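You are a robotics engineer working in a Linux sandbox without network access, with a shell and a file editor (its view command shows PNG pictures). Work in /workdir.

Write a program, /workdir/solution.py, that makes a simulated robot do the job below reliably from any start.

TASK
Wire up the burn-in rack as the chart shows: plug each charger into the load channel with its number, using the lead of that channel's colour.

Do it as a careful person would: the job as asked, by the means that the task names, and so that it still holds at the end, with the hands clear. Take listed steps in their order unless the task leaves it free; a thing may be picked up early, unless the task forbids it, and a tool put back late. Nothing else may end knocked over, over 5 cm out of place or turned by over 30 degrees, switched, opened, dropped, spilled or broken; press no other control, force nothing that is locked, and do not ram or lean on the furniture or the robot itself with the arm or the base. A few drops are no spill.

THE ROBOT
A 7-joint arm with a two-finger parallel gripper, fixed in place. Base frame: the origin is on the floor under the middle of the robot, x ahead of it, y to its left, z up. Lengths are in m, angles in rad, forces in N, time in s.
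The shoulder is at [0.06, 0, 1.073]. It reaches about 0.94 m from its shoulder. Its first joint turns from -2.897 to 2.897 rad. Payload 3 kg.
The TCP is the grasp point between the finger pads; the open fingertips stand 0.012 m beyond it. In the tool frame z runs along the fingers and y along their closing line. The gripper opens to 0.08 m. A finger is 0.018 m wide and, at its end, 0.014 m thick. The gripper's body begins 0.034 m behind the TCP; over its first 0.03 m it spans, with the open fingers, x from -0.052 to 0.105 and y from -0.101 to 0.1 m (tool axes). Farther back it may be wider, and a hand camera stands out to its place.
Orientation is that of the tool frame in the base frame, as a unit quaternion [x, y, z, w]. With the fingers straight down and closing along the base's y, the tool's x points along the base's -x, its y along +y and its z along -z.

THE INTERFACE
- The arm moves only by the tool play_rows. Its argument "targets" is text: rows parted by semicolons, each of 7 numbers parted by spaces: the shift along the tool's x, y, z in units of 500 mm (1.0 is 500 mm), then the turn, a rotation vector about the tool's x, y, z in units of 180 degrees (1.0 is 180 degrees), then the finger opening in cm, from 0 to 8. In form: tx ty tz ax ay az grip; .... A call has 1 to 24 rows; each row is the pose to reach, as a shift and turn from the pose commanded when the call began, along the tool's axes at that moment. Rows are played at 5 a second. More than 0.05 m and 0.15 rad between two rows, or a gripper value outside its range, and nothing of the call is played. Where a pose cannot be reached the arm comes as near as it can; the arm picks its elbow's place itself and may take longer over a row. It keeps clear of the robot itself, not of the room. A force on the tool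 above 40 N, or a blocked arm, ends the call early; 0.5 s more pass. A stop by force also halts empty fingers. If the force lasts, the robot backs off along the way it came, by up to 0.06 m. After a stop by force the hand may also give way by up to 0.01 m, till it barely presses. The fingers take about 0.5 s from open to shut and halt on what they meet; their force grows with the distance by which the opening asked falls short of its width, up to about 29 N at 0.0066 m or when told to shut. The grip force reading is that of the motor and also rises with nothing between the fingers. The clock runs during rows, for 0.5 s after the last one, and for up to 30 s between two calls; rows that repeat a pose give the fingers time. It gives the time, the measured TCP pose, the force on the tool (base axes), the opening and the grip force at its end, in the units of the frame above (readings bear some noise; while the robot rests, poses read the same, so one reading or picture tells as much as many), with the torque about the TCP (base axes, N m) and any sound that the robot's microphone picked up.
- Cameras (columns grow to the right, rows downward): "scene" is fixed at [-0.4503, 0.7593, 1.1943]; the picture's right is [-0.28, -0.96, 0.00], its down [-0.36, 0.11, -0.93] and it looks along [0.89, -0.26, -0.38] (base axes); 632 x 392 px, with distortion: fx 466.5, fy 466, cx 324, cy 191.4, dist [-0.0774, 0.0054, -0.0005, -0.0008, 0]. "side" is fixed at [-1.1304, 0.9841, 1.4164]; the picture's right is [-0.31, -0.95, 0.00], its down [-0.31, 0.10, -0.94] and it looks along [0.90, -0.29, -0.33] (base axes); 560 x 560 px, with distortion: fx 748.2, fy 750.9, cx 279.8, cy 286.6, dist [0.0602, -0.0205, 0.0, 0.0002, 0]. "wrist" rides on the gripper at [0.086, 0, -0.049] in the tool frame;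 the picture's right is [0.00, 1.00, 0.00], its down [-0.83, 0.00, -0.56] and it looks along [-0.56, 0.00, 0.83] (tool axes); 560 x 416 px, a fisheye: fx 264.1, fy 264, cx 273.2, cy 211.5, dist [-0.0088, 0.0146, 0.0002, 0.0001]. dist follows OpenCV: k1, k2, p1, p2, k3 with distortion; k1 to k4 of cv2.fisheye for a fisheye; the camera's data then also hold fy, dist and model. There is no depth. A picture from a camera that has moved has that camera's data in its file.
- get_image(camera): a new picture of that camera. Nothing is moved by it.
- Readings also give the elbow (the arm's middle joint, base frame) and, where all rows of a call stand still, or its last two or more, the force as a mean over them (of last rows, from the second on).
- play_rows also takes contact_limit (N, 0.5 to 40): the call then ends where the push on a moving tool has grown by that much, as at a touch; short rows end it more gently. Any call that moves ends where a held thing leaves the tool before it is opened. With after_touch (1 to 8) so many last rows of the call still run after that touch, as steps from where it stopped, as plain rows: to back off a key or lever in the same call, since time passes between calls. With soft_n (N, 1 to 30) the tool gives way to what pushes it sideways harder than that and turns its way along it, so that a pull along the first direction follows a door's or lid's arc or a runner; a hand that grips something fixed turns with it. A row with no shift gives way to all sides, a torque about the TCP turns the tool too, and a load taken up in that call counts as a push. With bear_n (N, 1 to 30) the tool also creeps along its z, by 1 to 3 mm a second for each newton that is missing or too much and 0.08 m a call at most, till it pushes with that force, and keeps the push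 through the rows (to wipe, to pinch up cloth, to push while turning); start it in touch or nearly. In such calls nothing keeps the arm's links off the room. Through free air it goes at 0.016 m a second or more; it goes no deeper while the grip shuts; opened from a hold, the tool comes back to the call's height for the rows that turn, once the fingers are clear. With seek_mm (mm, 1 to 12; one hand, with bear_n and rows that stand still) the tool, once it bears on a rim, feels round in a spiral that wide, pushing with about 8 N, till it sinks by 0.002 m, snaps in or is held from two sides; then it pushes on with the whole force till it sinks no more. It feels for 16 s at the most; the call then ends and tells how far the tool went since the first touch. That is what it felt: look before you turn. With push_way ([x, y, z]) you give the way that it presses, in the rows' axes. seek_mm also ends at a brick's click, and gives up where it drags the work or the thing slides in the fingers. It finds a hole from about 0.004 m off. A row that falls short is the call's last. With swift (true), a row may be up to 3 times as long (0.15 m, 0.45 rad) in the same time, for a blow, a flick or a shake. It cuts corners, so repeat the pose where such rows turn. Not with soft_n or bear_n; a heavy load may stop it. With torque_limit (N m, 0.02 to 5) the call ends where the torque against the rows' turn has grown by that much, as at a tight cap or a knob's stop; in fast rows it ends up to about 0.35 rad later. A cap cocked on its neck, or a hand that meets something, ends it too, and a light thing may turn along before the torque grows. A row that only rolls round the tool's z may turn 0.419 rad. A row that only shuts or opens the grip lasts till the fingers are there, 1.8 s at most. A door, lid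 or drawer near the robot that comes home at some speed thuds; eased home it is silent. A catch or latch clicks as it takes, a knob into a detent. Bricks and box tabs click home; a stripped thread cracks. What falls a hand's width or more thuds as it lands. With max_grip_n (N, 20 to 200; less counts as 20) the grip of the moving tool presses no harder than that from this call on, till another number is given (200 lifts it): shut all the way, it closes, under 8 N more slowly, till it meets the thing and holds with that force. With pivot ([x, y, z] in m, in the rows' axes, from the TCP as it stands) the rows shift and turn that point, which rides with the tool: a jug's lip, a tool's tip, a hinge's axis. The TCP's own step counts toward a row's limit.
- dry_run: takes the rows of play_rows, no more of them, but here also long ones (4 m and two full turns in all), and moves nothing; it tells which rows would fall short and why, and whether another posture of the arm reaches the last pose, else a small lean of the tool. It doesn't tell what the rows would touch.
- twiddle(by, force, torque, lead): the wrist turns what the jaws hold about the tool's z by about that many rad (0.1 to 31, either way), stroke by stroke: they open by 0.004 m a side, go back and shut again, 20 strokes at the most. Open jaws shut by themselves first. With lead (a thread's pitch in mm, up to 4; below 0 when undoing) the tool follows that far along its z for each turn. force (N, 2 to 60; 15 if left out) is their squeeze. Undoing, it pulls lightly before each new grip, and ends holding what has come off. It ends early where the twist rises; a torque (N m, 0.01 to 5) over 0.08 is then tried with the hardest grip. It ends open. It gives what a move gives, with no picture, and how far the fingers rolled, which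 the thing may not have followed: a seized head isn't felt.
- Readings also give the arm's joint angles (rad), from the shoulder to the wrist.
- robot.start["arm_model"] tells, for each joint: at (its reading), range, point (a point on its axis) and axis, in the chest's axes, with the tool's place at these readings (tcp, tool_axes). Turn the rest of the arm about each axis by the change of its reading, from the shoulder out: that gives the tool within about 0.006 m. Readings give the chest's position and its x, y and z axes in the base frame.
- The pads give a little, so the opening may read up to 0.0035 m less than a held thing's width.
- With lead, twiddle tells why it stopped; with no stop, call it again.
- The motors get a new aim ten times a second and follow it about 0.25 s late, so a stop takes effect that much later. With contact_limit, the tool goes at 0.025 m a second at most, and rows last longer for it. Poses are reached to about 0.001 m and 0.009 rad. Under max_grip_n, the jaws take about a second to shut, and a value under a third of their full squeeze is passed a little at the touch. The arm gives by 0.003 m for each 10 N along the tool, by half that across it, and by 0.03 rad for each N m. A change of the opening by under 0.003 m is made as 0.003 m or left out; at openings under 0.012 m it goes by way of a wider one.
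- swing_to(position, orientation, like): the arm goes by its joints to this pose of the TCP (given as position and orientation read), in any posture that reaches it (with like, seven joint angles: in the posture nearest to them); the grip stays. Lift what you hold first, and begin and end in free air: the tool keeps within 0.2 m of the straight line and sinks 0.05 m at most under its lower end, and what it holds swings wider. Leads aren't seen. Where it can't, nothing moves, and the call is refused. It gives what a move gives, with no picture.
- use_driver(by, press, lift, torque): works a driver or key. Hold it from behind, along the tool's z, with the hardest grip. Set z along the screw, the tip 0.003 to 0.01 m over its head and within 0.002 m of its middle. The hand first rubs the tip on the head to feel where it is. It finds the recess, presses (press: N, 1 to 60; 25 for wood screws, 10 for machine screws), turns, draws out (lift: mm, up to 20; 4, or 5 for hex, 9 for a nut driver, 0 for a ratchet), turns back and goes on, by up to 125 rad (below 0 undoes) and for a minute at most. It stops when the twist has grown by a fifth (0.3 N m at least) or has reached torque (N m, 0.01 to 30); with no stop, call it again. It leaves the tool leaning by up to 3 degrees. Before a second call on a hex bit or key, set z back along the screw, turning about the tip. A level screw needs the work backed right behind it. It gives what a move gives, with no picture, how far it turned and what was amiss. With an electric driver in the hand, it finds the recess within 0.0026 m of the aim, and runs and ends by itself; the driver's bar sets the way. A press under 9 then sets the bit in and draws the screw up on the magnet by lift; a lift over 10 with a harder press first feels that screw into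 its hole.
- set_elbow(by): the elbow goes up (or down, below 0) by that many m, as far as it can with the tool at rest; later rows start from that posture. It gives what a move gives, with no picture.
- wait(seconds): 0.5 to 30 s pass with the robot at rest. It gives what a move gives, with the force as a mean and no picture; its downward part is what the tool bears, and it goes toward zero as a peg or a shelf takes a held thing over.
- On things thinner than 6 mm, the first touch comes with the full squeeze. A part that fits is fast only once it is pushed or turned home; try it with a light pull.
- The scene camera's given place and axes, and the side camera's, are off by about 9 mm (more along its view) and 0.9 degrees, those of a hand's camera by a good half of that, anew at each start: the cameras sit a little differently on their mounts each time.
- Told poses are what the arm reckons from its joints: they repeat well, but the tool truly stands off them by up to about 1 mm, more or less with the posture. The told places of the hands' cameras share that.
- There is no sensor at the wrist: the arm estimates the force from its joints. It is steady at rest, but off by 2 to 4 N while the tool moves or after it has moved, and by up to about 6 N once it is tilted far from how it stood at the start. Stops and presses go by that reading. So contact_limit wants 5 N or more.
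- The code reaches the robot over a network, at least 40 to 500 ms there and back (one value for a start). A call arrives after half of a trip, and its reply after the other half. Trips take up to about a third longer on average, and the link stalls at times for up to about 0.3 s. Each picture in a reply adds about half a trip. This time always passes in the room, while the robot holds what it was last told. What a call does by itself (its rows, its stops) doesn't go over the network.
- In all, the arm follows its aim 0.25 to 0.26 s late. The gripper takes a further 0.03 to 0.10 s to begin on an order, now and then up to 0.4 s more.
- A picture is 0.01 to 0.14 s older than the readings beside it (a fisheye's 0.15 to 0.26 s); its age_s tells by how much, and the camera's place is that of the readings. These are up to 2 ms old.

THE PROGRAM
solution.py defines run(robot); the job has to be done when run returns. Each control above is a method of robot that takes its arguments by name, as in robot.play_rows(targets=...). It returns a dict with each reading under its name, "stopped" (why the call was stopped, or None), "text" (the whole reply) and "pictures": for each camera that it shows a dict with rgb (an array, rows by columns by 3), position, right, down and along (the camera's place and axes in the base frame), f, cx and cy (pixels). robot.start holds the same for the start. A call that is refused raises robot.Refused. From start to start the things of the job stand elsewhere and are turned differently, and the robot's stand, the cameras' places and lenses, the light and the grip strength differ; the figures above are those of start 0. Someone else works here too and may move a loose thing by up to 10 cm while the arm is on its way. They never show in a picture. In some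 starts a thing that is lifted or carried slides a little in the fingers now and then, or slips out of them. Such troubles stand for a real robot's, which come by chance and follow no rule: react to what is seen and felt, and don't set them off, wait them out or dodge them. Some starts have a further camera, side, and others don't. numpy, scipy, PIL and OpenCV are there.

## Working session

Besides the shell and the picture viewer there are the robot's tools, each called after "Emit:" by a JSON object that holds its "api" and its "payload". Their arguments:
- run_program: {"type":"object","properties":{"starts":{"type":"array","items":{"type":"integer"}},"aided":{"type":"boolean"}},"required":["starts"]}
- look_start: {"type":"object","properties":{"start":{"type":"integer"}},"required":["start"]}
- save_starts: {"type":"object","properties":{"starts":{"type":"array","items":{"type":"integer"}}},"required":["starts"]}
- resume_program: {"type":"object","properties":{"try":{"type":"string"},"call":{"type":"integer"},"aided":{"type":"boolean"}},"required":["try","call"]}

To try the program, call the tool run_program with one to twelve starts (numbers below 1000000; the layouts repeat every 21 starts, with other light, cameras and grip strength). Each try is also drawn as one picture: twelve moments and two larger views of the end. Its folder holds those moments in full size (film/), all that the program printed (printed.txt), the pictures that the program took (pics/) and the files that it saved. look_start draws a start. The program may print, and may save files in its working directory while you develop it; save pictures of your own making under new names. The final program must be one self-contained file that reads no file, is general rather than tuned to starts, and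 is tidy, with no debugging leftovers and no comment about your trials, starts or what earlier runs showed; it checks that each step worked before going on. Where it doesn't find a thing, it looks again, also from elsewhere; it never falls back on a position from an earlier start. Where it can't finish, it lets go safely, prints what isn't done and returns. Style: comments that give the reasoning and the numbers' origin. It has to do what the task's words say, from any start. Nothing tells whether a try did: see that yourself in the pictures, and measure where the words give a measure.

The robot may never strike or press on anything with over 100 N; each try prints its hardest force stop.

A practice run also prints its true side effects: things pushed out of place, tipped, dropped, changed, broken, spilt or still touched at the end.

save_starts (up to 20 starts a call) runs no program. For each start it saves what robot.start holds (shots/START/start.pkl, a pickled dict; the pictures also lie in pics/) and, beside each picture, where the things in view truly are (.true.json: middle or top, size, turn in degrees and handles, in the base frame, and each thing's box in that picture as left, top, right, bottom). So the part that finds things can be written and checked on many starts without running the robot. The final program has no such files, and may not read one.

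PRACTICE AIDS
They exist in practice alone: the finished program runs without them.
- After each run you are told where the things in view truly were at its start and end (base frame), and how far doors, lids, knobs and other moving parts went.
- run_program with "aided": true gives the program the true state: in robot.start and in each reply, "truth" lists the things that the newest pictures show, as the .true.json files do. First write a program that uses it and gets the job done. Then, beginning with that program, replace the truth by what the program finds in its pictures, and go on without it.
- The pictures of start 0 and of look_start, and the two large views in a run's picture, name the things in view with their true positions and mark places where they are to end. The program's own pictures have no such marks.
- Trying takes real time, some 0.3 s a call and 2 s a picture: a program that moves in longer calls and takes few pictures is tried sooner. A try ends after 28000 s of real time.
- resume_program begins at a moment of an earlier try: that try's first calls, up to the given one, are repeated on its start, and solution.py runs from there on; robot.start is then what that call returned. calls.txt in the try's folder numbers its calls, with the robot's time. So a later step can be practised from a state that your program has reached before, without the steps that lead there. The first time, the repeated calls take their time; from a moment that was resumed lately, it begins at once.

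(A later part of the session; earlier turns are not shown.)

```bash
cd /workdir && ls && wc -l src/* && cat src/a_head.py src/b_view.py
```

```text
ba0.py
ba1.py
banks.pkl
dev.py
g0.pkl
g1.pkl
geo.py
lib0.py
mont.py
pics
runs
shots
solution.py
src
start0
t1.py
t10.py
t2.py
t3.py
t4.py
t5.py
t6.py
t7.py
t8.py
t9.py
t_mont.py
v
   78 src/a_head.py
  236 src/b_view.py
  204 src/c_leads.py
  112 src/d_arm.py
   49 src/e_survey.py
   13 src/x_probe.py
   11 src/x_survey.py
   16 src/z_dev.py
  719 total
"""Wire the burn-in rack: for each channel, its lead's flat plug goes into the charger and its barrel
plug into the load bank.

Planning is done in the bank's frame: the origin is on the table under the middle of the bank's front
face, u runs to the right (channel 1 to 8), n into the rack and h up. A heading is measured from n,
anticlockwise. Lengths are in m, angles in rad.
"""
import itertools

import cv2
import numpy as np
from scipy import ndimage
from scipy.optimize import least_squares
from scipy.spatial.transform import Rotation

UP = np.array([0.0, 0.0, 1.0])
AHEAD = np.array([0.0, 1.0, 0.0])

# The chart's colours, channel 1 first, and how they look to the cameras.
COLOURS = ("red", "yellow", "green", "blue", "orange", "white", "purple", "black")
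LABEL_RGB = np.array([(175, 45, 45), (215, 180, 35), (50, 140, 65), (45, 80, 185),
                      (215, 105, 35), (215, 215, 210), (115, 60, 165), (45, 47, 52)], float)
BANK_RGB = np.array((55.0, 80.0, 115.0))

# The rack's dimensions, triangulated from hand-camera pictures. The table's height and the chargers'
# place behind the bank only start the search: the survey measures both.
TABLE_Z = 0.74
PITCH = 0.062
CHANNEL_U = (np.arange(8) - 3.5) * PITCH
BANK_HALF, BANK_DEPTH, BANK_TOP = 0.252, 0.07, 0.06
LABEL_HALF, LABEL_N, STRIP_H = 0.0223, (0.0026, 0.0326), (0.046, 0.055)
SOCKET_H, SOCKET_RADIUS = 0.031, 0.0025
PORT_N, PORT_H, PORT_HALF = 0.1057, 0.1112, (0.0067, 0.0027)


class Trouble(Exception):
    """A step didn't work; the caller lets go and looks again."""


def wrap(angle):
    return (angle + np.pi) % (2 * np.pi) - np.pi


def level(heading):
    """The level unit vector with this heading."""
    return np.array([-np.sin(heading), np.cos(heading), 0.0])


def tool_axes(heading, tilt=0.0):
    """The tool's axes (columns) for a plug with this heading. The camera is then over the cord, and a
    positive tilt points the fingers forward, which brings the wrist nearer to the shoulder."""
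    ahead = level(heading)
    down = np.array([-ahead, np.cross(UP, ahead), -UP]).T
    return down @ Rotation.from_rotvec([0, -tilt, 0]).as_matrix()


class Frame:
    """A level frame whose second axis has the given yaw in the parent frame."""

    def __init__(self, x, y, z, yaw):
        self.origin, self.yaw = np.array([x, y, z], float), yaw
        s, c = np.sin(yaw), np.cos(yaw)
        self.axes = np.array([[s, c, 0], [-c, s, 0], [0, 0, 1]])

    def out(self, points):
        return np.asarray(points) @ self.axes.T + self.origin

    def into(self, points):
        return (np.asarray(points) - self.origin) @ self.axes


BASE = Frame(0, 0, 0, np.pi / 2)


def box_corners(low, high):
    return np.array(list(itertools.product(*zip(low, high))), float)


# ---------------------------------------------------------------- pictures

class View:
    """One picture, with its camera placed in a chosen frame."""

    # The hand camera's told place and axes (rows: right, down, along) in the tool frame.
    MOUNT_AT = np.array([0.086, 0.0, -0.049])
    MOUNT_AXES = np.array([[0, 1, 0], [-0.8269, 0, -0.5623], [-0.5623, 0, 0.8269]])

    def __init__(self, picture, opening=None, mount=np.zeros(6)):
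        """opening is the fingers', for a picture of the hand camera."""
        self.picture, self.opening = picture, opening
        self.rgb = picture["rgb"]
        self.told_axes = np.array([picture["right"], picture["down"], picture["along"]], float)
        self.told_at = np.array(picture["position"], float)
        self.place(BASE, mount)
        self.clear = self.clear_pixels()

    def place(self, frame, mount):
        """Put the camera into a frame; mount is its true shift and turn from the told pose."""
        self.at = frame.into(self.told_at + mount[:3] @ self.told_axes)
        self.axes = Rotation.from_rotvec(mount[3:]).as_matrix().T @ self.told_axes @ frame.axes
        return self

    def project(self, points):
        """Pixels of points; those that the lens doesn't cover land far outside the picture."""
        p, k = self.picture, self.picture["dist"]
        x, y, z = np.moveaxis((np.asarray(points) - self.at) @ self.axes.T, -1, 0)
        if p["model"] == "fisheye":
            r = np.maximum(np.hypot(x, y), 1e-9)
            t = np.arctan2(r, z)
            t2 = t * t
            scale = np.where(t < 1.5, t * (1 + t2 * (k[0] + t2 * (k[1] + t2 * (k[2] + t2 * k[3])))), 9) / r
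        else:
            z = np.maximum(z, 1e-3)
            r2 = (x * x + y * y) / z ** 2
            scale = np.where(r2 < 1.2, 1 + r2 * (k[0] + r2 * k[1]), 9) / z
        return np.stack([p["cx"] + p["f"] * scale * x, p["cy"] + p["fy"] * scale * y], -1)

    def tool_pose(self):
        """The TCP and the tool's axes in the base frame. The camera's told pose has finer digits than
        the plain readings."""
        axes = Rotation.from_matrix(self.told_axes.T @ self.MOUNT_AXES).as_matrix()
        return self.told_at - axes @ self.MOUNT_AT, axes

    def clear_pixels(self):
        """Where the picture shows the room, not the hand or the fisheye's black corners."""
        clear = np.ones(self.rgb.shape[:2], np.uint8)
        if self.opening is None:
            return clear
        p = self.picture
        rows, cols = np.indices(clear.shape)
        clear[np.hypot(cols - p["cx"], rows - p["cy"]) > 1.04 * p["f"]] = 0
        tcp, axes = self.tool_pose()
        y = self.opening / 2
        parts = [box_corners((-0.011, y - 0.001, -0.016), (0.010, y + 0.016, 0.0135)),
                 np.r_[box_corners((-0.011, y, -0.016), (0.011, y + 0.017, -0.008)),
                       box_corners((-0.012, y + 0.006, -0.036), (0.016, y + 0.034, -0.030))]]
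        for part, side in itertools.product(parts, (1, -1)):
            outline = self.project(tcp + part * (1, side, 1) @ axes.T).astype(np.int32)
            cv2.fillConvexPoly(clear, cv2.convexHull(outline), 0)
        palm = np.array([(0.032, y, -0.032) for y in np.linspace(-0.11, 0.11, 15)])
        edge = self.project(tcp + palm @ axes.T)
        cv2.fillPoly(clear, [np.r_[edge, [(2000, 2000), (-2000, 2000)]].astype(np.int32)], 0)
        return clear

    def sample(self, points, image=None):
        """The picture's colours at a two-dimensional array of points, and which of them are in view."""
        q = self.project(points).astype(np.float32)
        return (cv2.remap(self.rgb if image is None else image, q, None, cv2.INTER_LINEAR),
                cv2.remap(self.clear, q, None, cv2.INTER_NEAREST) > 0)


def plane(us, ns, hs):
    """A grid of points; one of the three coordinates is a single number."""
    return np.squeeze(np.stack(np.meshgrid(us, ns, hs), -1))


def chroma(rgb):
    """Two colour ratios and the brightness, as logarithms: shade then changes the last alone."""
    r, g, b = np.moveaxis(np.log(np.asarray(rgb, np.float32) + 12), -1, 0)
    return np.stack([r - g, b - (r + g) / 2, (r + g + b) / 3], -1)


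def likeness(features, rgb):
    """0 to 1; the widths cover the cameras' colour casts and exposures."""
    return np.exp(-0.5 * (((features - chroma(rgb)) / np.float32([0.25, 0.3, 0.55])) ** 2).sum(-1))


# ---------------------------------------------------------------- finding the rack

def spot_bank(view):
    """Search a picture for the row of eight labels on navy. Gives a score (up to 8) and a rough frame."""
    cell = 0.005
    ticks = np.arange(-1.1, 1.1, cell)
    rgb, seen = view.place(BASE, np.zeros(6)).sample(plane(ticks, ticks, TABLE_Z + BANK_TOP))
    features = chroma(rgb)
    labels = [cv2.blur(likeness(features, c) * seen, (4, 4)) for c in LABEL_RGB]
    navy = cv2.blur(likeness(features, BANK_RGB) * seen, (2, 2))
    yaws = np.radians(np.arange(0, 360, 1.5))
    right, ahead = np.c_[np.sin(yaws), -np.cos(yaws)], np.c_[np.cos(yaws), np.sin(yaws)]
    best = (0.0, None)
    for k in (0, 1, 2, 4, 6):  # the colours that stand out from a grey room seed the search
        seeds = np.argwhere(labels[k] > 0.35)[:, ::-1]
        if not len(seeds):
            continue
        seeds = seeds[::len(seeds) // 1500 + 1]

        def at(image, u, n):
            q = np.clip(np.rint(seeds[:, None] + (u * right + n * ahead) / cell).astype(int), 0, len(ticks) - 1)
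            return image[q[..., 1], q[..., 0]]

        score = sum(at(labels[c], u, 0) * (0.4 + 0.3 * at(navy, u + PITCH / 2, 0.01) + 0.3 * at(navy, u, 0.032))
                    for c, u in enumerate(CHANNEL_U - CHANNEL_U[k]))
        i, j = np.unravel_index(score.argmax(), score.shape)
        if score[i, j] > best[0]:
            x, y = ticks[seeds[i]] - CHANNEL_U[k] * right[j] - np.mean(LABEL_N) * ahead[j]
            best = (score[i, j], Frame(x, y, TABLE_Z, wrap(yaws[j])))
    return best


def rack_outlines():
    """Short pieces (two ends each) of the edges of the labels, strips, sockets and ports; with each,
    from how far it can be measured, and whether it is on a charger."""
    def quad(corners, count):
        corners = np.array(corners)
        return [(a + (b - a) * t, a + (b - a) * (t + 0.01)) for a, b in zip(corners, np.roll(corners, 1, 0))
                for t in np.linspace(0.2, 0.8, count)]

    ring = ((-1, 0), (1, 0), (1, 1), (-1, 1))
    pieces, ranges, on_charger = [], [], []
    for u in CHANNEL_U:
        label = quad([(u + s * LABEL_HALF, LABEL_N[i], BANK_TOP) for s, i in ring], 4)
        strip = quad([(u + s * LABEL_HALF, 0, STRIP_H[i]) for s, i in ring], 4)
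        socket = [[(u + SOCKET_RADIUS * np.cos(b), 0, SOCKET_H + SOCKET_RADIUS * np.sin(b)) for b in (a, a + 0.01)]
                  for a in np.arange(8) * np.pi / 4]
        port = quad([(u + s * PORT_HALF[0], 0, PORT_H + (2 * i - 1) * PORT_HALF[1]) for s, i in ring], 3)
        for group, limit in ((label, 0.3), (strip, 0.25), (socket, 0.16), (port, 0.3)):
            pieces += group
            ranges += [limit] * len(group)
            on_charger += [group is port] * len(group)
    return np.array(pieces), np.array(ranges), np.array(on_charger)


def find_edges(view, pieces, reach):
    """The strongest edge within reach (px) across each piece: found or not, its pixel and its normal."""
    start, end = np.moveaxis(view.project(pieces), 1, 0)
    normal = (end - start)[:, ::-1] * (-1, 1)
    normal /= np.linalg.norm(normal, axis=1)[:, None] + 1e-12
    steps = np.arange(-reach - 0.5, reach + 0.51, 0.25)
    line = (start[:, None] + normal[:, None] * steps[:, None]).astype(np.float32)
    profile = cv2.remap(cv2.GaussianBlur(view.rgb.astype(np.float32), (0, 0), 0.6), line, None, cv2.INTER_LINEAR)
    slope = np.linalg.norm(profile[:, 4:] - profile[:, :-4], axis=-1)
    peak = slope.argmax(1)
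    found = (peak > 0) & (peak < slope.shape[1] - 1) & (slope.max(1) > 6)
    found &= cv2.remap(view.clear, line, None, cv2.INTER_NEAREST).all(1)
    weight = np.clip(slope - 0.7 * slope.max(1)[:, None], 0, None)
    offset = weight @ steps[2:-2] / (weight.sum(1) + 1e-9)
    return found, start + normal * offset[:, None], normal


def best_patch(match, seen, size, surround):
    """Where a box of this size (cells) best stands out in a match map, and by how much."""
    outer = tuple(s + 2 * surround for s in size)
    inside, around = cv2.blur(match, size), cv2.blur(match, outer)
    share = np.prod(size) / np.prod(outer)
    score = (inside - around) / (1 - share) * (cv2.blur(seen.astype(np.float32), outer) > 0.97)
    return np.unravel_index(score.argmax(), score.shape), score.max()


class Rack:
    """The bank's frame, the chargers' frame within it, and the hand camera's true mount, all fitted
    together: views at several headings and tilts tell the mount's error from the rack's place."""

    def __init__(self, rough):
        self.start = np.r_[np.zeros(6), rough.origin, rough.yaw, 0, PORT_N, 0, np.pi / 2]
        self.adopt(self.start)

    def adopt(self, values):
        self.values, self.mount = values, values[:6]
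        self.frame, self.chargers = Frame(*values[6:10]), Frame(*values[10:])

    def solve(self, views, sightings, noise):
        """sightings, per view: model points, on a charger or not, their pixels, the measured directions."""
        # One sigma: the mount as the robot's data give it, the rest loose.
        prior = np.r_[[0.004] * 3, [0.007] * 3, 0.05, 0.05, 0.01, 0.2, 0.02, 0.01, 0.005, 0.02]

        def misses(values):
            self.adopt(values)
            out = [(values - self.start) / prior * noise]
            for view, (points, on_charger, pixels, normals) in zip(views, sightings):
                points = np.where(on_charger[:, None], self.chargers.out(points), points)
                out.append(((view.place(self.frame, self.mount).project(points) - pixels) * normals).sum(1))
            return np.concatenate(out)

        fit = least_squares(misses, self.values, loss="cauchy", f_scale=noise, x_scale=prior)
        return np.median(abs(misses(fit.x)))

    def middles(self, view, ports):
        """Sightings of the middles of the labels (and ports), searched for within 2 cm of the model."""
        view.place(self.frame, self.mount)
        points, on_charger, pixels = [], [], []
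        for u, rgb in zip(CHANNEL_U, LABEL_RGB):
            middle = np.array([u, np.mean(LABEL_N), BANK_TOP])
            grid = middle + plane(np.arange(-45, 46), np.arange(-38, 39), 0) * 0.001
            image, seen = view.sample(grid)
            cell, score = best_patch(likeness(chroma(image), rgb), seen, (45, 31), 3)
            if score > 0.2:
                points, on_charger, pixels = points + [middle], on_charger + [False], pixels + [view.project(grid[cell])]
            middle = np.array([u, 0, PORT_H])
            grid = self.chargers.out(middle + plane(np.arange(-50, 51), 0, np.arange(-20, 21)).swapaxes(0, 1) * 0.0005)
            image, seen = view.sample(grid)
            cell, score = best_patch(-chroma(image)[..., 2], seen, (27, 11), 4)
            if ports and score > 0.4:
                points, on_charger, pixels = points + [middle], on_charger + [True], pixels + [view.project(grid[cell])]
        twice = np.repeat(np.arange(len(points)), 2)
        return (np.reshape(points, (-1, 3))[twice], np.array(on_charger, bool)[twice],
                np.reshape(pixels, (-1, 2))[twice], np.tile(np.eye(2), (len(points), 1)))

    def fit(self, views):
        """Middles first, then edges. True if the model sits on the pictures."""
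        for ports in (False, True, True):
            self.solve(views, [self.middles(view, ports) for view in views], 2.0)
        pieces, ranges, on_charger = rack_outlines()
        for reach in (3, 2, 1.5, 1.5):
            placed = np.where(on_charger[:, None, None], self.chargers.out(pieces), pieces)
            sightings = []
            for view in views:
                found, pixels, normals = find_edges(view, placed, reach)
                found &= np.linalg.norm(placed[:, 0] - view.at, axis=1) < ranges
                sightings.append((pieces[found, 0], on_charger[found], pixels[found], normals[found]))
            self.miss = self.solve(views, sightings, 0.5)
        self.count = sum(s[1].sum() for s in sightings)
        return self.miss < 0.35 and self.count > 100
```

```bash
cd /workdir && cat src/c_leads.py src/d_arm.py
```

```text
# ---------------------------------------------------------------- finding the leads

FLAT, BARREL = 0, 1
KINDS = ("flat", "barrel")
WHITE, BLACK, BARE, UNSEEN = 5, 7, 8, 9
# A plug's body is 28 mm long, with 8 mm of metal in front and a 12 mm sleeve behind.
BODY_HALF, METAL = 0.014, 0.008
WIDTH, HEIGHT = (0.016, 0.011), (0.009, 0.011)
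# The six hues as multiples of the table's colour beside them, which takes out cast and exposure.
HUES = {0: (1.47, 0.50, 0.44), 1: (1.86, 1.44, 0.34), 2: (0.52, 1.08, 0.63),
        3: (0.49, 0.73, 1.37), 4: (1.85, 0.94, 0.41), 6: (1.02, 0.62, 1.24)}


def disc(size):
    return cv2.getStructuringElement(cv2.MORPH_ELLIPSE, (size, size))


class Plug:
    """A plug's pose: the middle of its body, its heading and its pitch (tip up is positive)."""

    def __init__(self, channel, kind, at, heading, pitch=0.0, misfit=0.0):
        self.channel, self.kind, self.at = channel, kind, np.array(at, float)
        self.heading, self.pitch, self.misfit = heading, pitch, misfit

    @property
    def axes(self):
        """Rows: along, to the left, up."""
        ahead = level(self.heading)
        along = ahead * np.cos(self.pitch) + UP * np.sin(self.pitch)
        left = np.array([-ahead[1], ahead[0], 0])
        return np.array([along, left, UP * np.cos(self.pitch) - ahead * np.sin(self.pitch)])

    def parts(self):
        """Corner points of the body, of the sleeve with a stub of cord, and of the metal."""
        w, t = WIDTH[self.kind] / 2, HEIGHT[self.kind] / 2
        # A white plug's sides are as bright as the table: only its top stands out.
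        low = t - 0.004 if self.channel == WHITE else 0.001 - t
        body = box_corners((-BODY_HALF, -w, low), (BODY_HALF, w, t - 0.0005))
        sleeve = np.r_[box_corners((-BODY_HALF, -0.003, -0.002), (-BODY_HALF, 0.003, 0.002)),
                       box_corners((-0.034, -0.0016, -0.001), (-0.034, 0.0016, 0.001))]
        metal = box_corners((BODY_HALF, 0.001 - w, -t), (BODY_HALF + METAL + 0.002, w - 0.001, 0.003))
        return [self.at + part @ self.axes for part in (body, sleeve, metal)]


class Sheet:
    """A picture redrawn on the table's plane in 1 mm cells, each with the lead whose colour it has."""

    CELL, H = 0.001, 0.005

    def __init__(self, view, low, high):
        self.eye, self.low = view.at, np.array(low, float)
        grid = plane(np.arange(low[0], high[0], self.CELL), np.arange(low[1], high[1], self.CELL), self.H)
        self.grid = grid[..., :2].astype(np.float32)
        rgb, seen = view.sample(grid)
        for box in fixtures():
            box = box_corners(*box + np.array([[-0.004], [0.004]]) * (1, 1, 0))
            box[:, 2] = np.minimum(box[:, 2], self.eye[2] - 0.02)
            hidden = cv2.convexHull(self.cells(self.cast(box)).astype(np.int32))
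            seen &= cv2.fillConvexPoly(np.ones(seen.shape, np.uint8), hidden, 0) > 0
        self.label, self.share = self.classify(rgb, seen)
        # The shadow at the foot of a fixture is as dark as the black lead.
        for low, high in fixtures():
            foot = ((grid > low - 0.016) & (grid < high + 0.016)).all(-1) & (self.label == BLACK)
            self.label[foot], self.share[foot] = UNSEEN, 0

    @staticmethod
    def classify(rgb, seen):
        """For each cell the likeliest lead, and how much of the cell that lead fills (0 to 1)."""
        if seen.sum() < 100:
            return np.full(seen.shape, UNSEEN, np.uint8), np.zeros(seen.shape, np.float32)
        # The leads fill far less than half of any 7 cm square, so its median is the table.
        small = np.where(seen[..., None], rgb, np.median(rgb[seen][::7], 0).astype(np.uint8))[::4, ::4]
        small = cv2.medianBlur(np.pad(small, ((8, 8), (8, 8), (0, 0)), "reflect"), 17)[8:-8, 8:-8]
        table = cv2.resize(small, seen.shape[::-1])
        ratio = cv2.GaussianBlur(rgb.astype(np.float32), (0, 0), 0.6) / (table + np.float32(1))
        light = ratio.mean(-1)
        tint = (ratio - light[..., None]) / (light[..., None] + 0.1)
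        hues = np.float32(list(HUES.values()))
        hues = (hues - hues.mean(1)[:, None]) / (hues.mean(1)[:, None] + 0.1)
        size = np.linalg.norm(hues, axis=1)
        along = tint @ (hues / size[:, None]).T
        best = along.argmax(-1)
        label = np.uint8(list(HUES))[best]
        share = np.clip((along.max(-1) / size[best] - 0.45) / 0.4 + 0.5, 0, 1)
        # White is 1.9 times as bright as the table, black 0.45 times; shadows stay above 0.7.
        for grey, fill in ((WHITE, (light - 1.33) / 0.4 + 0.5), (BLACK, (0.63 - light) / 0.2 + 0.5)):
            wins = (share < 0.5) & (fill > share)
            label[wins], share[wins] = grey, np.minimum(fill, 1)[wins]
        label[share <= 0], label[~seen] = BARE, UNSEEN
        return label, share.astype(np.float32)

    def cast(self, points):
        """Where points appear on the sheet."""
        span = points - self.eye
        return (self.eye + span * ((self.H - self.eye[2]) / span[..., 2])[..., None])[..., :2]

    def cells(self, points):
        return (np.asarray(points)[..., :2] - self.low) / self.CELL

    def owners(self):
        return np.where((self.share > 0.5) | (self.label == UNSEEN), self.label, BARE).astype(np.uint8)

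    def lookup(self, image, points, outside):
        q = self.cells(points).astype(np.float32).reshape(1, -1, 2)
        return cv2.remap(image, q, None, cv2.INTER_NEAREST, borderValue=outside).reshape(np.shape(points)[:-1])

    def evidence(self, channel):
        """How much of each cell is this lead's, and whether that is known: another lead may hide it.
        Dark cells count as known, since most of them are shadows."""
        owners = self.owners()
        return self.share * (self.label == channel), (owners == channel) | (owners == BARE) | (owners == BLACK)

    def outside(self, plug, grid):
        """The distance of cells from the plug's outline (negative inside), and from its metal's."""
        gaps = []
        for part in plug.parts():
            hull = cv2.convexHull(self.cast(part).astype(np.float32))[:, 0]
            normals = (np.roll(hull, -1, 0) - hull)[:, ::-1] * np.float32([1, -1])
            normals /= np.linalg.norm(normals, axis=1)[:, None] + 1e-12
            gaps.append((grid @ normals.T - (hull * normals).sum(1)).max(-1))
        return np.minimum(gaps[0], gaps[1]), gaps[2]

    def candidates(self, channel):
        """Rough poses of either plug on each patch of the colour that is thicker than a cord."""
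        share, known = self.evidence(channel)
        vote = cv2.blur((2 * share - 1) * known, (2, 2)).astype(np.float32)
        vote = cv2.copyMakeBorder(vote, 80, 80, 80, 80, cv2.BORDER_CONSTANT, value=0)
        _, _, stats, middles = cv2.connectedComponentsWithStats(np.uint8(cv2.blur(share, (9, 9)) > 0.75))
        offsets = plane(np.arange(-20, 21), np.arange(-20, 21), 0)[..., :2] * 2 * self.CELL
        found = []
        for i in np.argsort(-stats[1:, 4])[:4] + 1:
            if not 12 < stats[i, 4] < 2000:
                continue
            col, row = np.rint(middles[i]).astype(int)
            window = vote[row + 16:row + 145:2, col + 16:col + 145:2]
            for kind in (FLAT, BARREL):
                middle, scores = np.r_[self.grid[row, col], HEIGHT[kind] / 2], []
                headings = np.arange(30) * 2 * np.pi / 30
                for heading in headings:
                    gap = self.outside(Plug(channel, kind, middle, heading), middle[:2] + offsets)[0]
                    template = np.interp(gap, (-0.001, 0.001, 0.003, 0.004), (1, -0.5, -0.5, 0))
                    scores.append(cv2.matchTemplate(window, np.float32(template), cv2.TM_CCORR) / abs(template).sum())
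                scores = np.array(scores)
                for _ in range(2):  # a patch can be two plugs that touch
                    j, y, x = np.unravel_index(scores.argmax(), scores.shape)
                    if scores[j, y, x] > 0.4:
                        found.append(Plug(channel, kind, middle + np.array([x - 12, y - 12, 0]) * 2 * self.CELL,
                                          headings[j]))
                    scores[:, max(y - 4, 0):y + 5, max(x - 4, 0):x + 5] = -1
        return found

    def plugs(self, channel):
        """The lead's plugs that show on this sheet, by kind."""
        found = {}
        for plug in sorted((fit_plug([self], rough) for rough in self.candidates(channel)), key=lambda p: p.misfit):
            if (plug.misfit < 0.3 and plug.kind not in found
                    and all(np.linalg.norm(plug.at - other.at) > 0.011 for other in found.values())):
                found[plug.kind] = plug
        return found


def fit_plug(sheets, rough):
    """Fit the plug's outline to the sheets. Two sheets from different places also give its height and
    pitch, for it may rest on a cord. The misfit is the wrong area as a share of the outline's."""
    samples = []
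    for sheet in sheets:
        share, known = sheet.evidence(rough.channel)
        col, row = np.rint(sheet.cells(rough.at)).astype(int)
        window = np.s_[max(row - 48, 0):max(row + 49, 0), max(col - 48, 0):max(col + 49, 0)]
        gap, metal_gap = sheet.outside(rough, sheet.grid[window])
        near = gap < 0.005
        if rough.channel == BLACK:  # the metal often mirrors something as dark as the plug
            near &= (metal_gap > 0) | (gap < -0.002)
        near &= known[window]
        samples.append((sheet.grid[window][near], share[window][near]))
    scale = np.array([0.001, 0.001, 0.04, 0.001, 0.04])[:3 if len(sheets) == 1 else 5]

    def posed(x):
        du, dn, turn, rise, pitch = np.r_[x * scale, 0, 0][:5]
        at = rough.at * (1, 1, 0) + (du, dn, HEIGHT[rough.kind] / 2 + rise)
        return Plug(rough.channel, rough.kind, at, wrap(rough.heading + turn), pitch)

    def fills(x):
        return [np.clip(0.5 - sheet.outside(posed(x), grid)[0] / 0.0025, 0, 1)
                for sheet, (grid, _) in zip(sheets, samples)]

    def misses(x):
        return np.concatenate([fill - share for fill, (_, share) in zip(fills(x), samples)] + [0.3 * (x - 1e-3)])

    x = least_squares(lambda y: misses(y - 10), np.full(len(scale), 10.0), diff_step=0.005, max_nfev=12,
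                      xtol=1e-3).x - 10
    plug = posed(x)
    wrong, shown = (misses(x)[:-len(x)] ** 2).sum(), sum(fill.sum() for fill in fills(x))
    whole = len(sheets) * (2 * BODY_HALF * WIDTH[plug.kind] + 0.0001) / Sheet.CELL ** 2
    plug.misfit = (wrong + 0.7 * max(whole - shown, 0)) / max(shown, whole)
    return plug


def fixtures():
    """The bank and the chargers' rack as boxes (low and high corner), with room for the rack's play."""
    return (np.array([(-BANK_HALF, 0, 0), (BANK_HALF, BANK_DEPTH, BANK_TOP)]),
            np.array([(-0.3, 0.085, 0), (0.3, 0.35, 0.13)]))


# ---------------------------------------------------------------- the arm

class Arm:
    """Moves and pictures in the bank's frame."""

    def __init__(self, robot):
        self.robot, self.reading = robot, robot.start
        self.frame, self.mount = BASE, np.zeros(6)
        self.grip = 0.08
        self.heard = ""
        model = robot.start["arm_model"]
        self.shoulder = np.array(robot.start["chest position"]) + model["point"][0]
        self.wrist_range = model["range"][6]
        self.precise = None

    def base_pose(self):
        if self.precise is not None:
            return self.precise
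        return np.array(self.reading["position"]), Rotation.from_quat(self.reading["orientation"]).as_matrix()

    @property
    def at(self):
        return self.frame.into(self.base_pose()[0])

    @property
    def axes(self):
        return self.frame.axes.T @ self.base_pose()[1]

    @property
    def tilt(self):
        return np.arctan2(-self.axes[2, 0], -self.axes[2, 2])

    @property
    def heading(self):
        """With as many full turns as the last joint's reading shows."""
        across = self.axes[:, 1]
        near = self.azimuth(self.at) - self.reading["joint angles"][6]
        return near + wrap(np.arctan2(-across[1], -across[0]) - near)

    @property
    def width(self):
        return self.reading["grip_width"]

    def azimuth(self, at):
        """The heading from the shoulder to a point. The last joint reads about azimuth less heading."""
        u, n, _ = at - self.frame.into(self.shoulder)
        return np.arctan2(-u, n)

    def heading_range(self, at, margin=0.3):
        return self.azimuth(at) - self.wrist_range[1] + margin, self.azimuth(at) - self.wrist_range[0] - margin

    def unwound(self, at, heading):
        """The heading with the number of full turns that suits the last joint."""
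        middle = np.mean(self.heading_range(at))
        return middle + wrap(heading - middle)

    def stretch(self, at, heading, tilt):
        """How far the wrist's centre would be from the shoulder; 0.719 is the arm's whole length. That
        centre lies 0.2068 behind the TCP and 0.088 off the tool's axis (from the arm's model)."""
        axis = tool_axes(heading, tilt)[:, 2]
        span = self.frame.into(self.shoulder) - (np.asarray(at) - 0.2068 * axis)
        along = span @ axis
        return np.hypot(np.linalg.norm(span - along * axis) - 0.088, along)

    def play(self, poses, **options):
        """Play (place, axes, opening) rows. They are reckoned from the measured pose, so playing the
        same pose again takes out what is left of an error."""
        at, axes = self.at, self.axes
        rows = [np.r_[(p - at) @ axes / 0.5, Rotation.from_matrix(axes.T @ r).as_rotvec() / np.pi, grip * 100]
                for p, r, grip in poses]
        self.reading = self.robot.play_rows(targets=";".join(" ".join("%.5f" % v for v in row) for row in rows),
                                            **options)
        self.precise = None
        self.heard += " ".join(line for line in self.reading["text"].split("\n") if line.startswith("heard"))
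        return not self.reading["stopped"]

    def move(self, *stations, step=0.04, hold=0, grip=None, **options):
        """Go through (place, heading, tilt) stations in straight lines. False if it was stopped."""
        self.grip = self.grip if grip is None else grip
        last, poses = np.r_[self.at, self.heading, self.tilt], []
        for at, heading, tilt in stations:
            goal = np.r_[at, heading, tilt]
            count = int(max(np.linalg.norm((goal - last)[:3]) / step, np.linalg.norm((goal - last)[3:]) / 0.125)) + 1
            poses += [(p[:3], tool_axes(*p[3:]), self.grip) for p in np.linspace(last, goal, count + 1)[1:]]
            last = goal
        poses += poses[-1:] * hold
        return all(self.play(poses[i:i + 24], **options) for i in range(0, len(poses), 24))

    def shift(self, by, rows=1, hold=0, grip=None, **options):
        """Move by a vector without turning."""
        self.grip = self.grip if grip is None else grip
        return self.play([(self.at + np.asarray(by) * min(i / rows, 1), self.axes, self.grip)
                          for i in range(1, rows + hold + 1)], **options)

    def look(self):
        picture = self.robot.get_image(camera="wrist")["pictures"]["wrist"]
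        view = View(picture, self.width, self.mount).place(self.frame, self.mount)
        self.precise = view.tool_pose()
        return view

    def view_from(self, at, heading=0.0, tilt=0.0):
        """A picture from there, or from as near to there as the arm reaches. It is taken at rest, since
        the hand camera's pictures are up to 0.26 s old."""
        at = np.array(at, float)
        inward = (self.frame.into(self.shoulder) - at) * (1, 1, 0)
        while self.stretch(at, heading, tilt) > 0.69:
            at += 0.01 * inward / np.linalg.norm(inward)
        heading = np.clip(self.unwound(at, heading), *self.heading_range(at))
        self.move((at, heading, tilt), hold=2)
        return self.look()
```

```bash
cd /workdir && cat src/e_survey.py src/z_dev.py src/x_survey.py dev.py t9.py t10.py; ls runs
```

```text
# ---------------------------------------------------------------- the survey

# Place, heading and tilt of the survey's pictures. The turned ones show the camera's sideways error,
# the tilted ones its error in height; the hand stays at least 4 cm off the rack in all of them.
SURVEY = (((-0.2, -0.08, 0.18), 0.0, 0.1), ((-0.13, 0.02, 0.15), 0.0, 0.45), ((-0.08, -0.06, 0.15), 0.9, 0.0),
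          ((0.0, -0.08, 0.2), 0.0, -0.3), ((0.0, -0.06, 0.08), 0.0, 0.0), ((0.08, -0.06, 0.15), -0.9, 0.0),
          ((0.13, 0.02, 0.15), 0.0, 0.45), ((0.2, -0.08, 0.18), 0.0, 0.0))
OVERVIEW = (0.0, -0.15, 0.31)


def approach_bank(arm, rough):
    """Look down at where the bank is thought to be, till the hand camera agrees. Gives its frame or None."""
    for _ in range(3):
        arm.frame = rough
        score, found = spot_bank(arm.view_from(OVERVIEW))
        if score < 1.5:
            return None
        if np.linalg.norm(found.origin - rough.origin) < 0.05 and abs(wrap(found.yaw - rough.yaw)) < 0.2:
            return found
        rough = found
    return None


def bank_guesses(arm):
    """Rough frames of the bank: from the start's pictures, then from a sweep of the hand round the robot."""
    spots = [spot_bank(View(picture)) for picture in arm.robot.start["pictures"].values()]
    yield from (frame for score, frame in sorted(spots, key=lambda spot: -spot[0]) if score > 1.0)
    for yaw in (0.8, 0.0, -0.8, -1.6, 1.6):
        arm.frame = Frame(0, 0, TABLE_Z, yaw)
        score, frame = spot_bank(arm.view_from((0, 0.42, 0.4), 0.0, 0.35))
        if score > 1.0:
            yield frame


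def survey(arm):
    """Find the rack and measure it. Afterwards the arm works in the bank's frame."""
    for guess in bank_guesses(arm):
        rough = approach_bank(arm, guess)
        if rough is None:
            continue
        arm.frame, rack = rough, Rack(rough)
        views = [arm.view_from(*station) for station in SURVEY]
        if rack.fit(views):
            arm.frame, arm.mount = rack.frame, rack.mount
            return rack
        arm.move((OVERVIEW, 0, 0))
    raise Trouble("the rack wasn't found")


import pickle, builtins, time
LOG = open('log.txt', 'w')
def log(*a):
    builtins.print(*[np.round(x, 4).tolist() if isinstance(x, np.ndarray) else round(float(x), 4) if isinstance(x, (float, np.floating)) else x for x in a], file=LOG, flush=True)
_look = Arm.look
COUNT = [0]
def look(self):
    r = self.robot.get_image(camera="wrist")
    view = View(r["pictures"]["wrist"], self.width, self.mount).place(self.frame, self.mount)
    self.precise = view.tool_pose()
    pic = dict(view.picture); pic['rgb'] = cv2.imencode('.png', pic['rgb'])[1]
    pickle.dump(dict(picture=pic, width=self.width, frame=(*self.frame.origin, self.frame.yaw), mount=self.mount, truth=r.get('truth'), at=self.at, time=self.reading['time']), open('w%03d.pkl' % COUNT[0], 'wb'))
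    view.index = COUNT[0]; view.truth = r.get('truth')
    COUNT[0] += 1
    return view
Arm.look = look
def run(robot):
    arm = Arm(robot)
    t=time.time()
    rack = survey(arm)
    log(rack.values, rack.miss, rack.count, time.time()-t, arm.reading['time'])
    print(np.round(rack.values,4).tolist(), round(rack.miss,2), rack.count)
    for u in (0.33,0.11,-0.11,-0.33):
        arm.view_from((u,-0.1,0.17)); log(arm.at, arm.heading, arm.reading['joint angles'])
    arm.grip=0.03
    for u in (-0.3,-0.15,0,0.15,0.3):
        arm.view_from((u,-0.08,0.085)); log(arm.at, arm.heading, arm.reading['joint angles'])
import numpy as np, cv2, pickle, glob, os, sys, time
os.chdir('/workdir')
for f in sorted(glob.glob('src/[a-w]_*.py')): exec(compile(open(f).read(), f, 'exec'))
from mont import mont
def loadv(f, frame=None, mount=None):
    d = pickle.load(open(f, 'rb')); p = d['picture']; p['rgb'] = cv2.imdecode(p['rgb'], 1)
    v = View(p, d['width'], d['mount'] if mount is None else mount); v.frame = frame or Frame(*d['frame']); v.mount = d['mount'] if mount is None else mount
    v.place(v.frame, v.mount); v.truth = d['truth']; v.meta = d; v.name = f; v.index=int(f[-7:-4]); return v
def log(*a): print(*[np.round(x, 4).tolist() if isinstance(x, np.ndarray) else round(float(x), 4) if isinstance(x, (float, np.floating)) else x for x in a])

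def rundir(s): return sorted(glob.glob(f'runs/01[234]_start{s}'))[-1]
def views(s): return [loadv(f) for f in sorted(glob.glob(rundir(s)+'/w*.pkl'))[-9:]]
def ortho(V,res=0.0015,ur=(-0.52,0.5),nr=(-0.3,0.03),h=0.003):
    G=plane(np.arange(*ur,res),np.arange(nr[1],nr[0],-res),h); out=np.zeros(G.shape,np.uint8); best=np.full(G.shape[:2],9.)
    for v in V:
        im,seen=v.sample(G); d=np.linalg.norm(G-v.at,axis=-1)**2/v.at[2]; m=seen&(d<best); out[m]=im[m]; best[m]=d[m]
    return out[:,:,::-1].copy()
import json
PAL=np.uint8([(40,40,220),(0,220,240),(60,180,40),(230,90,30),(0,130,255),(255,255,255),(200,40,150),(0,0,0),(150,150,150),(90,70,70)])
def draw(sh,plugs=(),sc=1):
    im=PAL[sh.owners()]
    for p in plugs:
        q=sh.cells(p.at+np.array([[-1,-1],[1,-1],[1.6,0],[1,1],[-1,1]])*(BODY_HALF,WIDTH[p.kind]/2)@p.axes[:2])
        cv2.polylines(im,[np.rint(q).astype(np.int32)],True,(255,255,0) if p.kind==0 else (255,0,255),1)
        cv2.putText(im,'',(0,0),0,.3,(0,0,0))
    return im[::-1].copy()
def truths(s,fr):
    tr=json.load(open(glob.glob(f'shots/{s}/pics/*scene*.true.json')[0]))['things']; out={}
    for t in tr:
        w=t['name'].split()
        if w[-1]=='plug':
            h=np.radians(t['yaw']+90)-fr.yaw; out[COLOURS.index(w[0]),KINDS.index(w[1])]=(fr.into(t['centre'])+level(h)*0.002,h)
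    return out
exec(open('dev.py').read())
if __name__=='__main__':
  ims=[];E=[]
  for s in map(int,sys.argv[1:]):
    V=views(s)[:4]; T=truths(s,V[0].frame); best={}; t0=time.time(); row=[]
    for v in V[::-1]:
        sh=Sheet(v,(v.at[0]-.17,-.238),(min(v.at[0]+.17,.47),.14)); ps=[]
        for c in range(8):
            for k,p in sh.plugs(c).items():
                ps.append(p); p.cost=p.misfit+abs(p.at[0]-v.at[0])
                if (c,k) not in best or p.cost<best[c,k].cost: best[c,k]=p
        row.append(draw(sh,ps))
    ims.append(np.hstack(row))
    print(s,'n',len(best),'missing',[(c,k) for c in range(8) for k in (0,1) if (c,k) not in best],'misfit',' '.join('%.2f'%best[k].misfit for k in sorted(best)),'t %.1f'%(time.time()-t0))
    for k,(at,h) in T.items():
        if k in best:
            e=(best[k].at-at)@best[k].axes.T*1000; E.append([e[0],e[1],np.degrees(wrap(best[k].heading-h))])
            if abs(e[:2]).max()>3 or abs(E[-1][2])>7: print('   bad',k,np.round(E[-1],1))
  print(np.mean(E,0),np.std(E,0)); mont(ims[:4],1,'v/a.png')
exec(open('dev.py').read())
ims=[];E={}
for s in range(0,21,2):
    V=views(s)[4:]; T=truths(s,V[0].frame)
    for v in V:
        sh=Sheet(v,(v.at[0]-.12,-.2),(v.at[0]+.12,.05))
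        for c in range(8):
            for k,p in sh.plugs(c).items():
                if abs(p.at[0]-v.at[0])>0.06: continue
                if (c,k) in T:
                    at,h=T[c,k]; e=(p.at-at)@p.axes.T*1000; E.setdefault(k,[]).append([e[0],e[1],np.degrees(wrap(p.heading-h)),p.misfit])
                if len(ims)<40 and (c in (5,7) or len(ims)%2):
                    G=p.at+plane(np.arange(-20,20,.25),np.arange(30,-45,-.25),0)*.001; G[...,2]=sh.H
                    im=v.sample(G)[0][:,:,::-1].copy()
                    for part in p.parts()[:2]:
                        q=(sh.cast(part)-p.at[:2])*1000; q=np.c_[(q[:,0]+20)*4,(30-q[:,1])*4]
                        cv2.polylines(im,[cv2.convexHull(np.rint(q).astype(np.int32))],True,(255,0,255),1)
                    ims.append(im)
for k in E: print(k,len(E[k]),np.mean(E[k],0).round(2),np.std(E[k],0).round(2))
mont(ims[:30],10,'v/a.png')
003_start0
004_start0
005_start0
006_start0
007_start0
008_start0
009_start0
010_start0
011_start0
011_start1
011_start18
011_start20
012_start0
012_start1
012_start18
012_start20
013_start10
013_start11
013_start12
013_start13
013_start2
013_start3
013_start4
013_start5
013_start6
013_start7
013_start8
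013_start9
014_start14
014_start15
014_start16
014_start17
014_start19
015_start0
```

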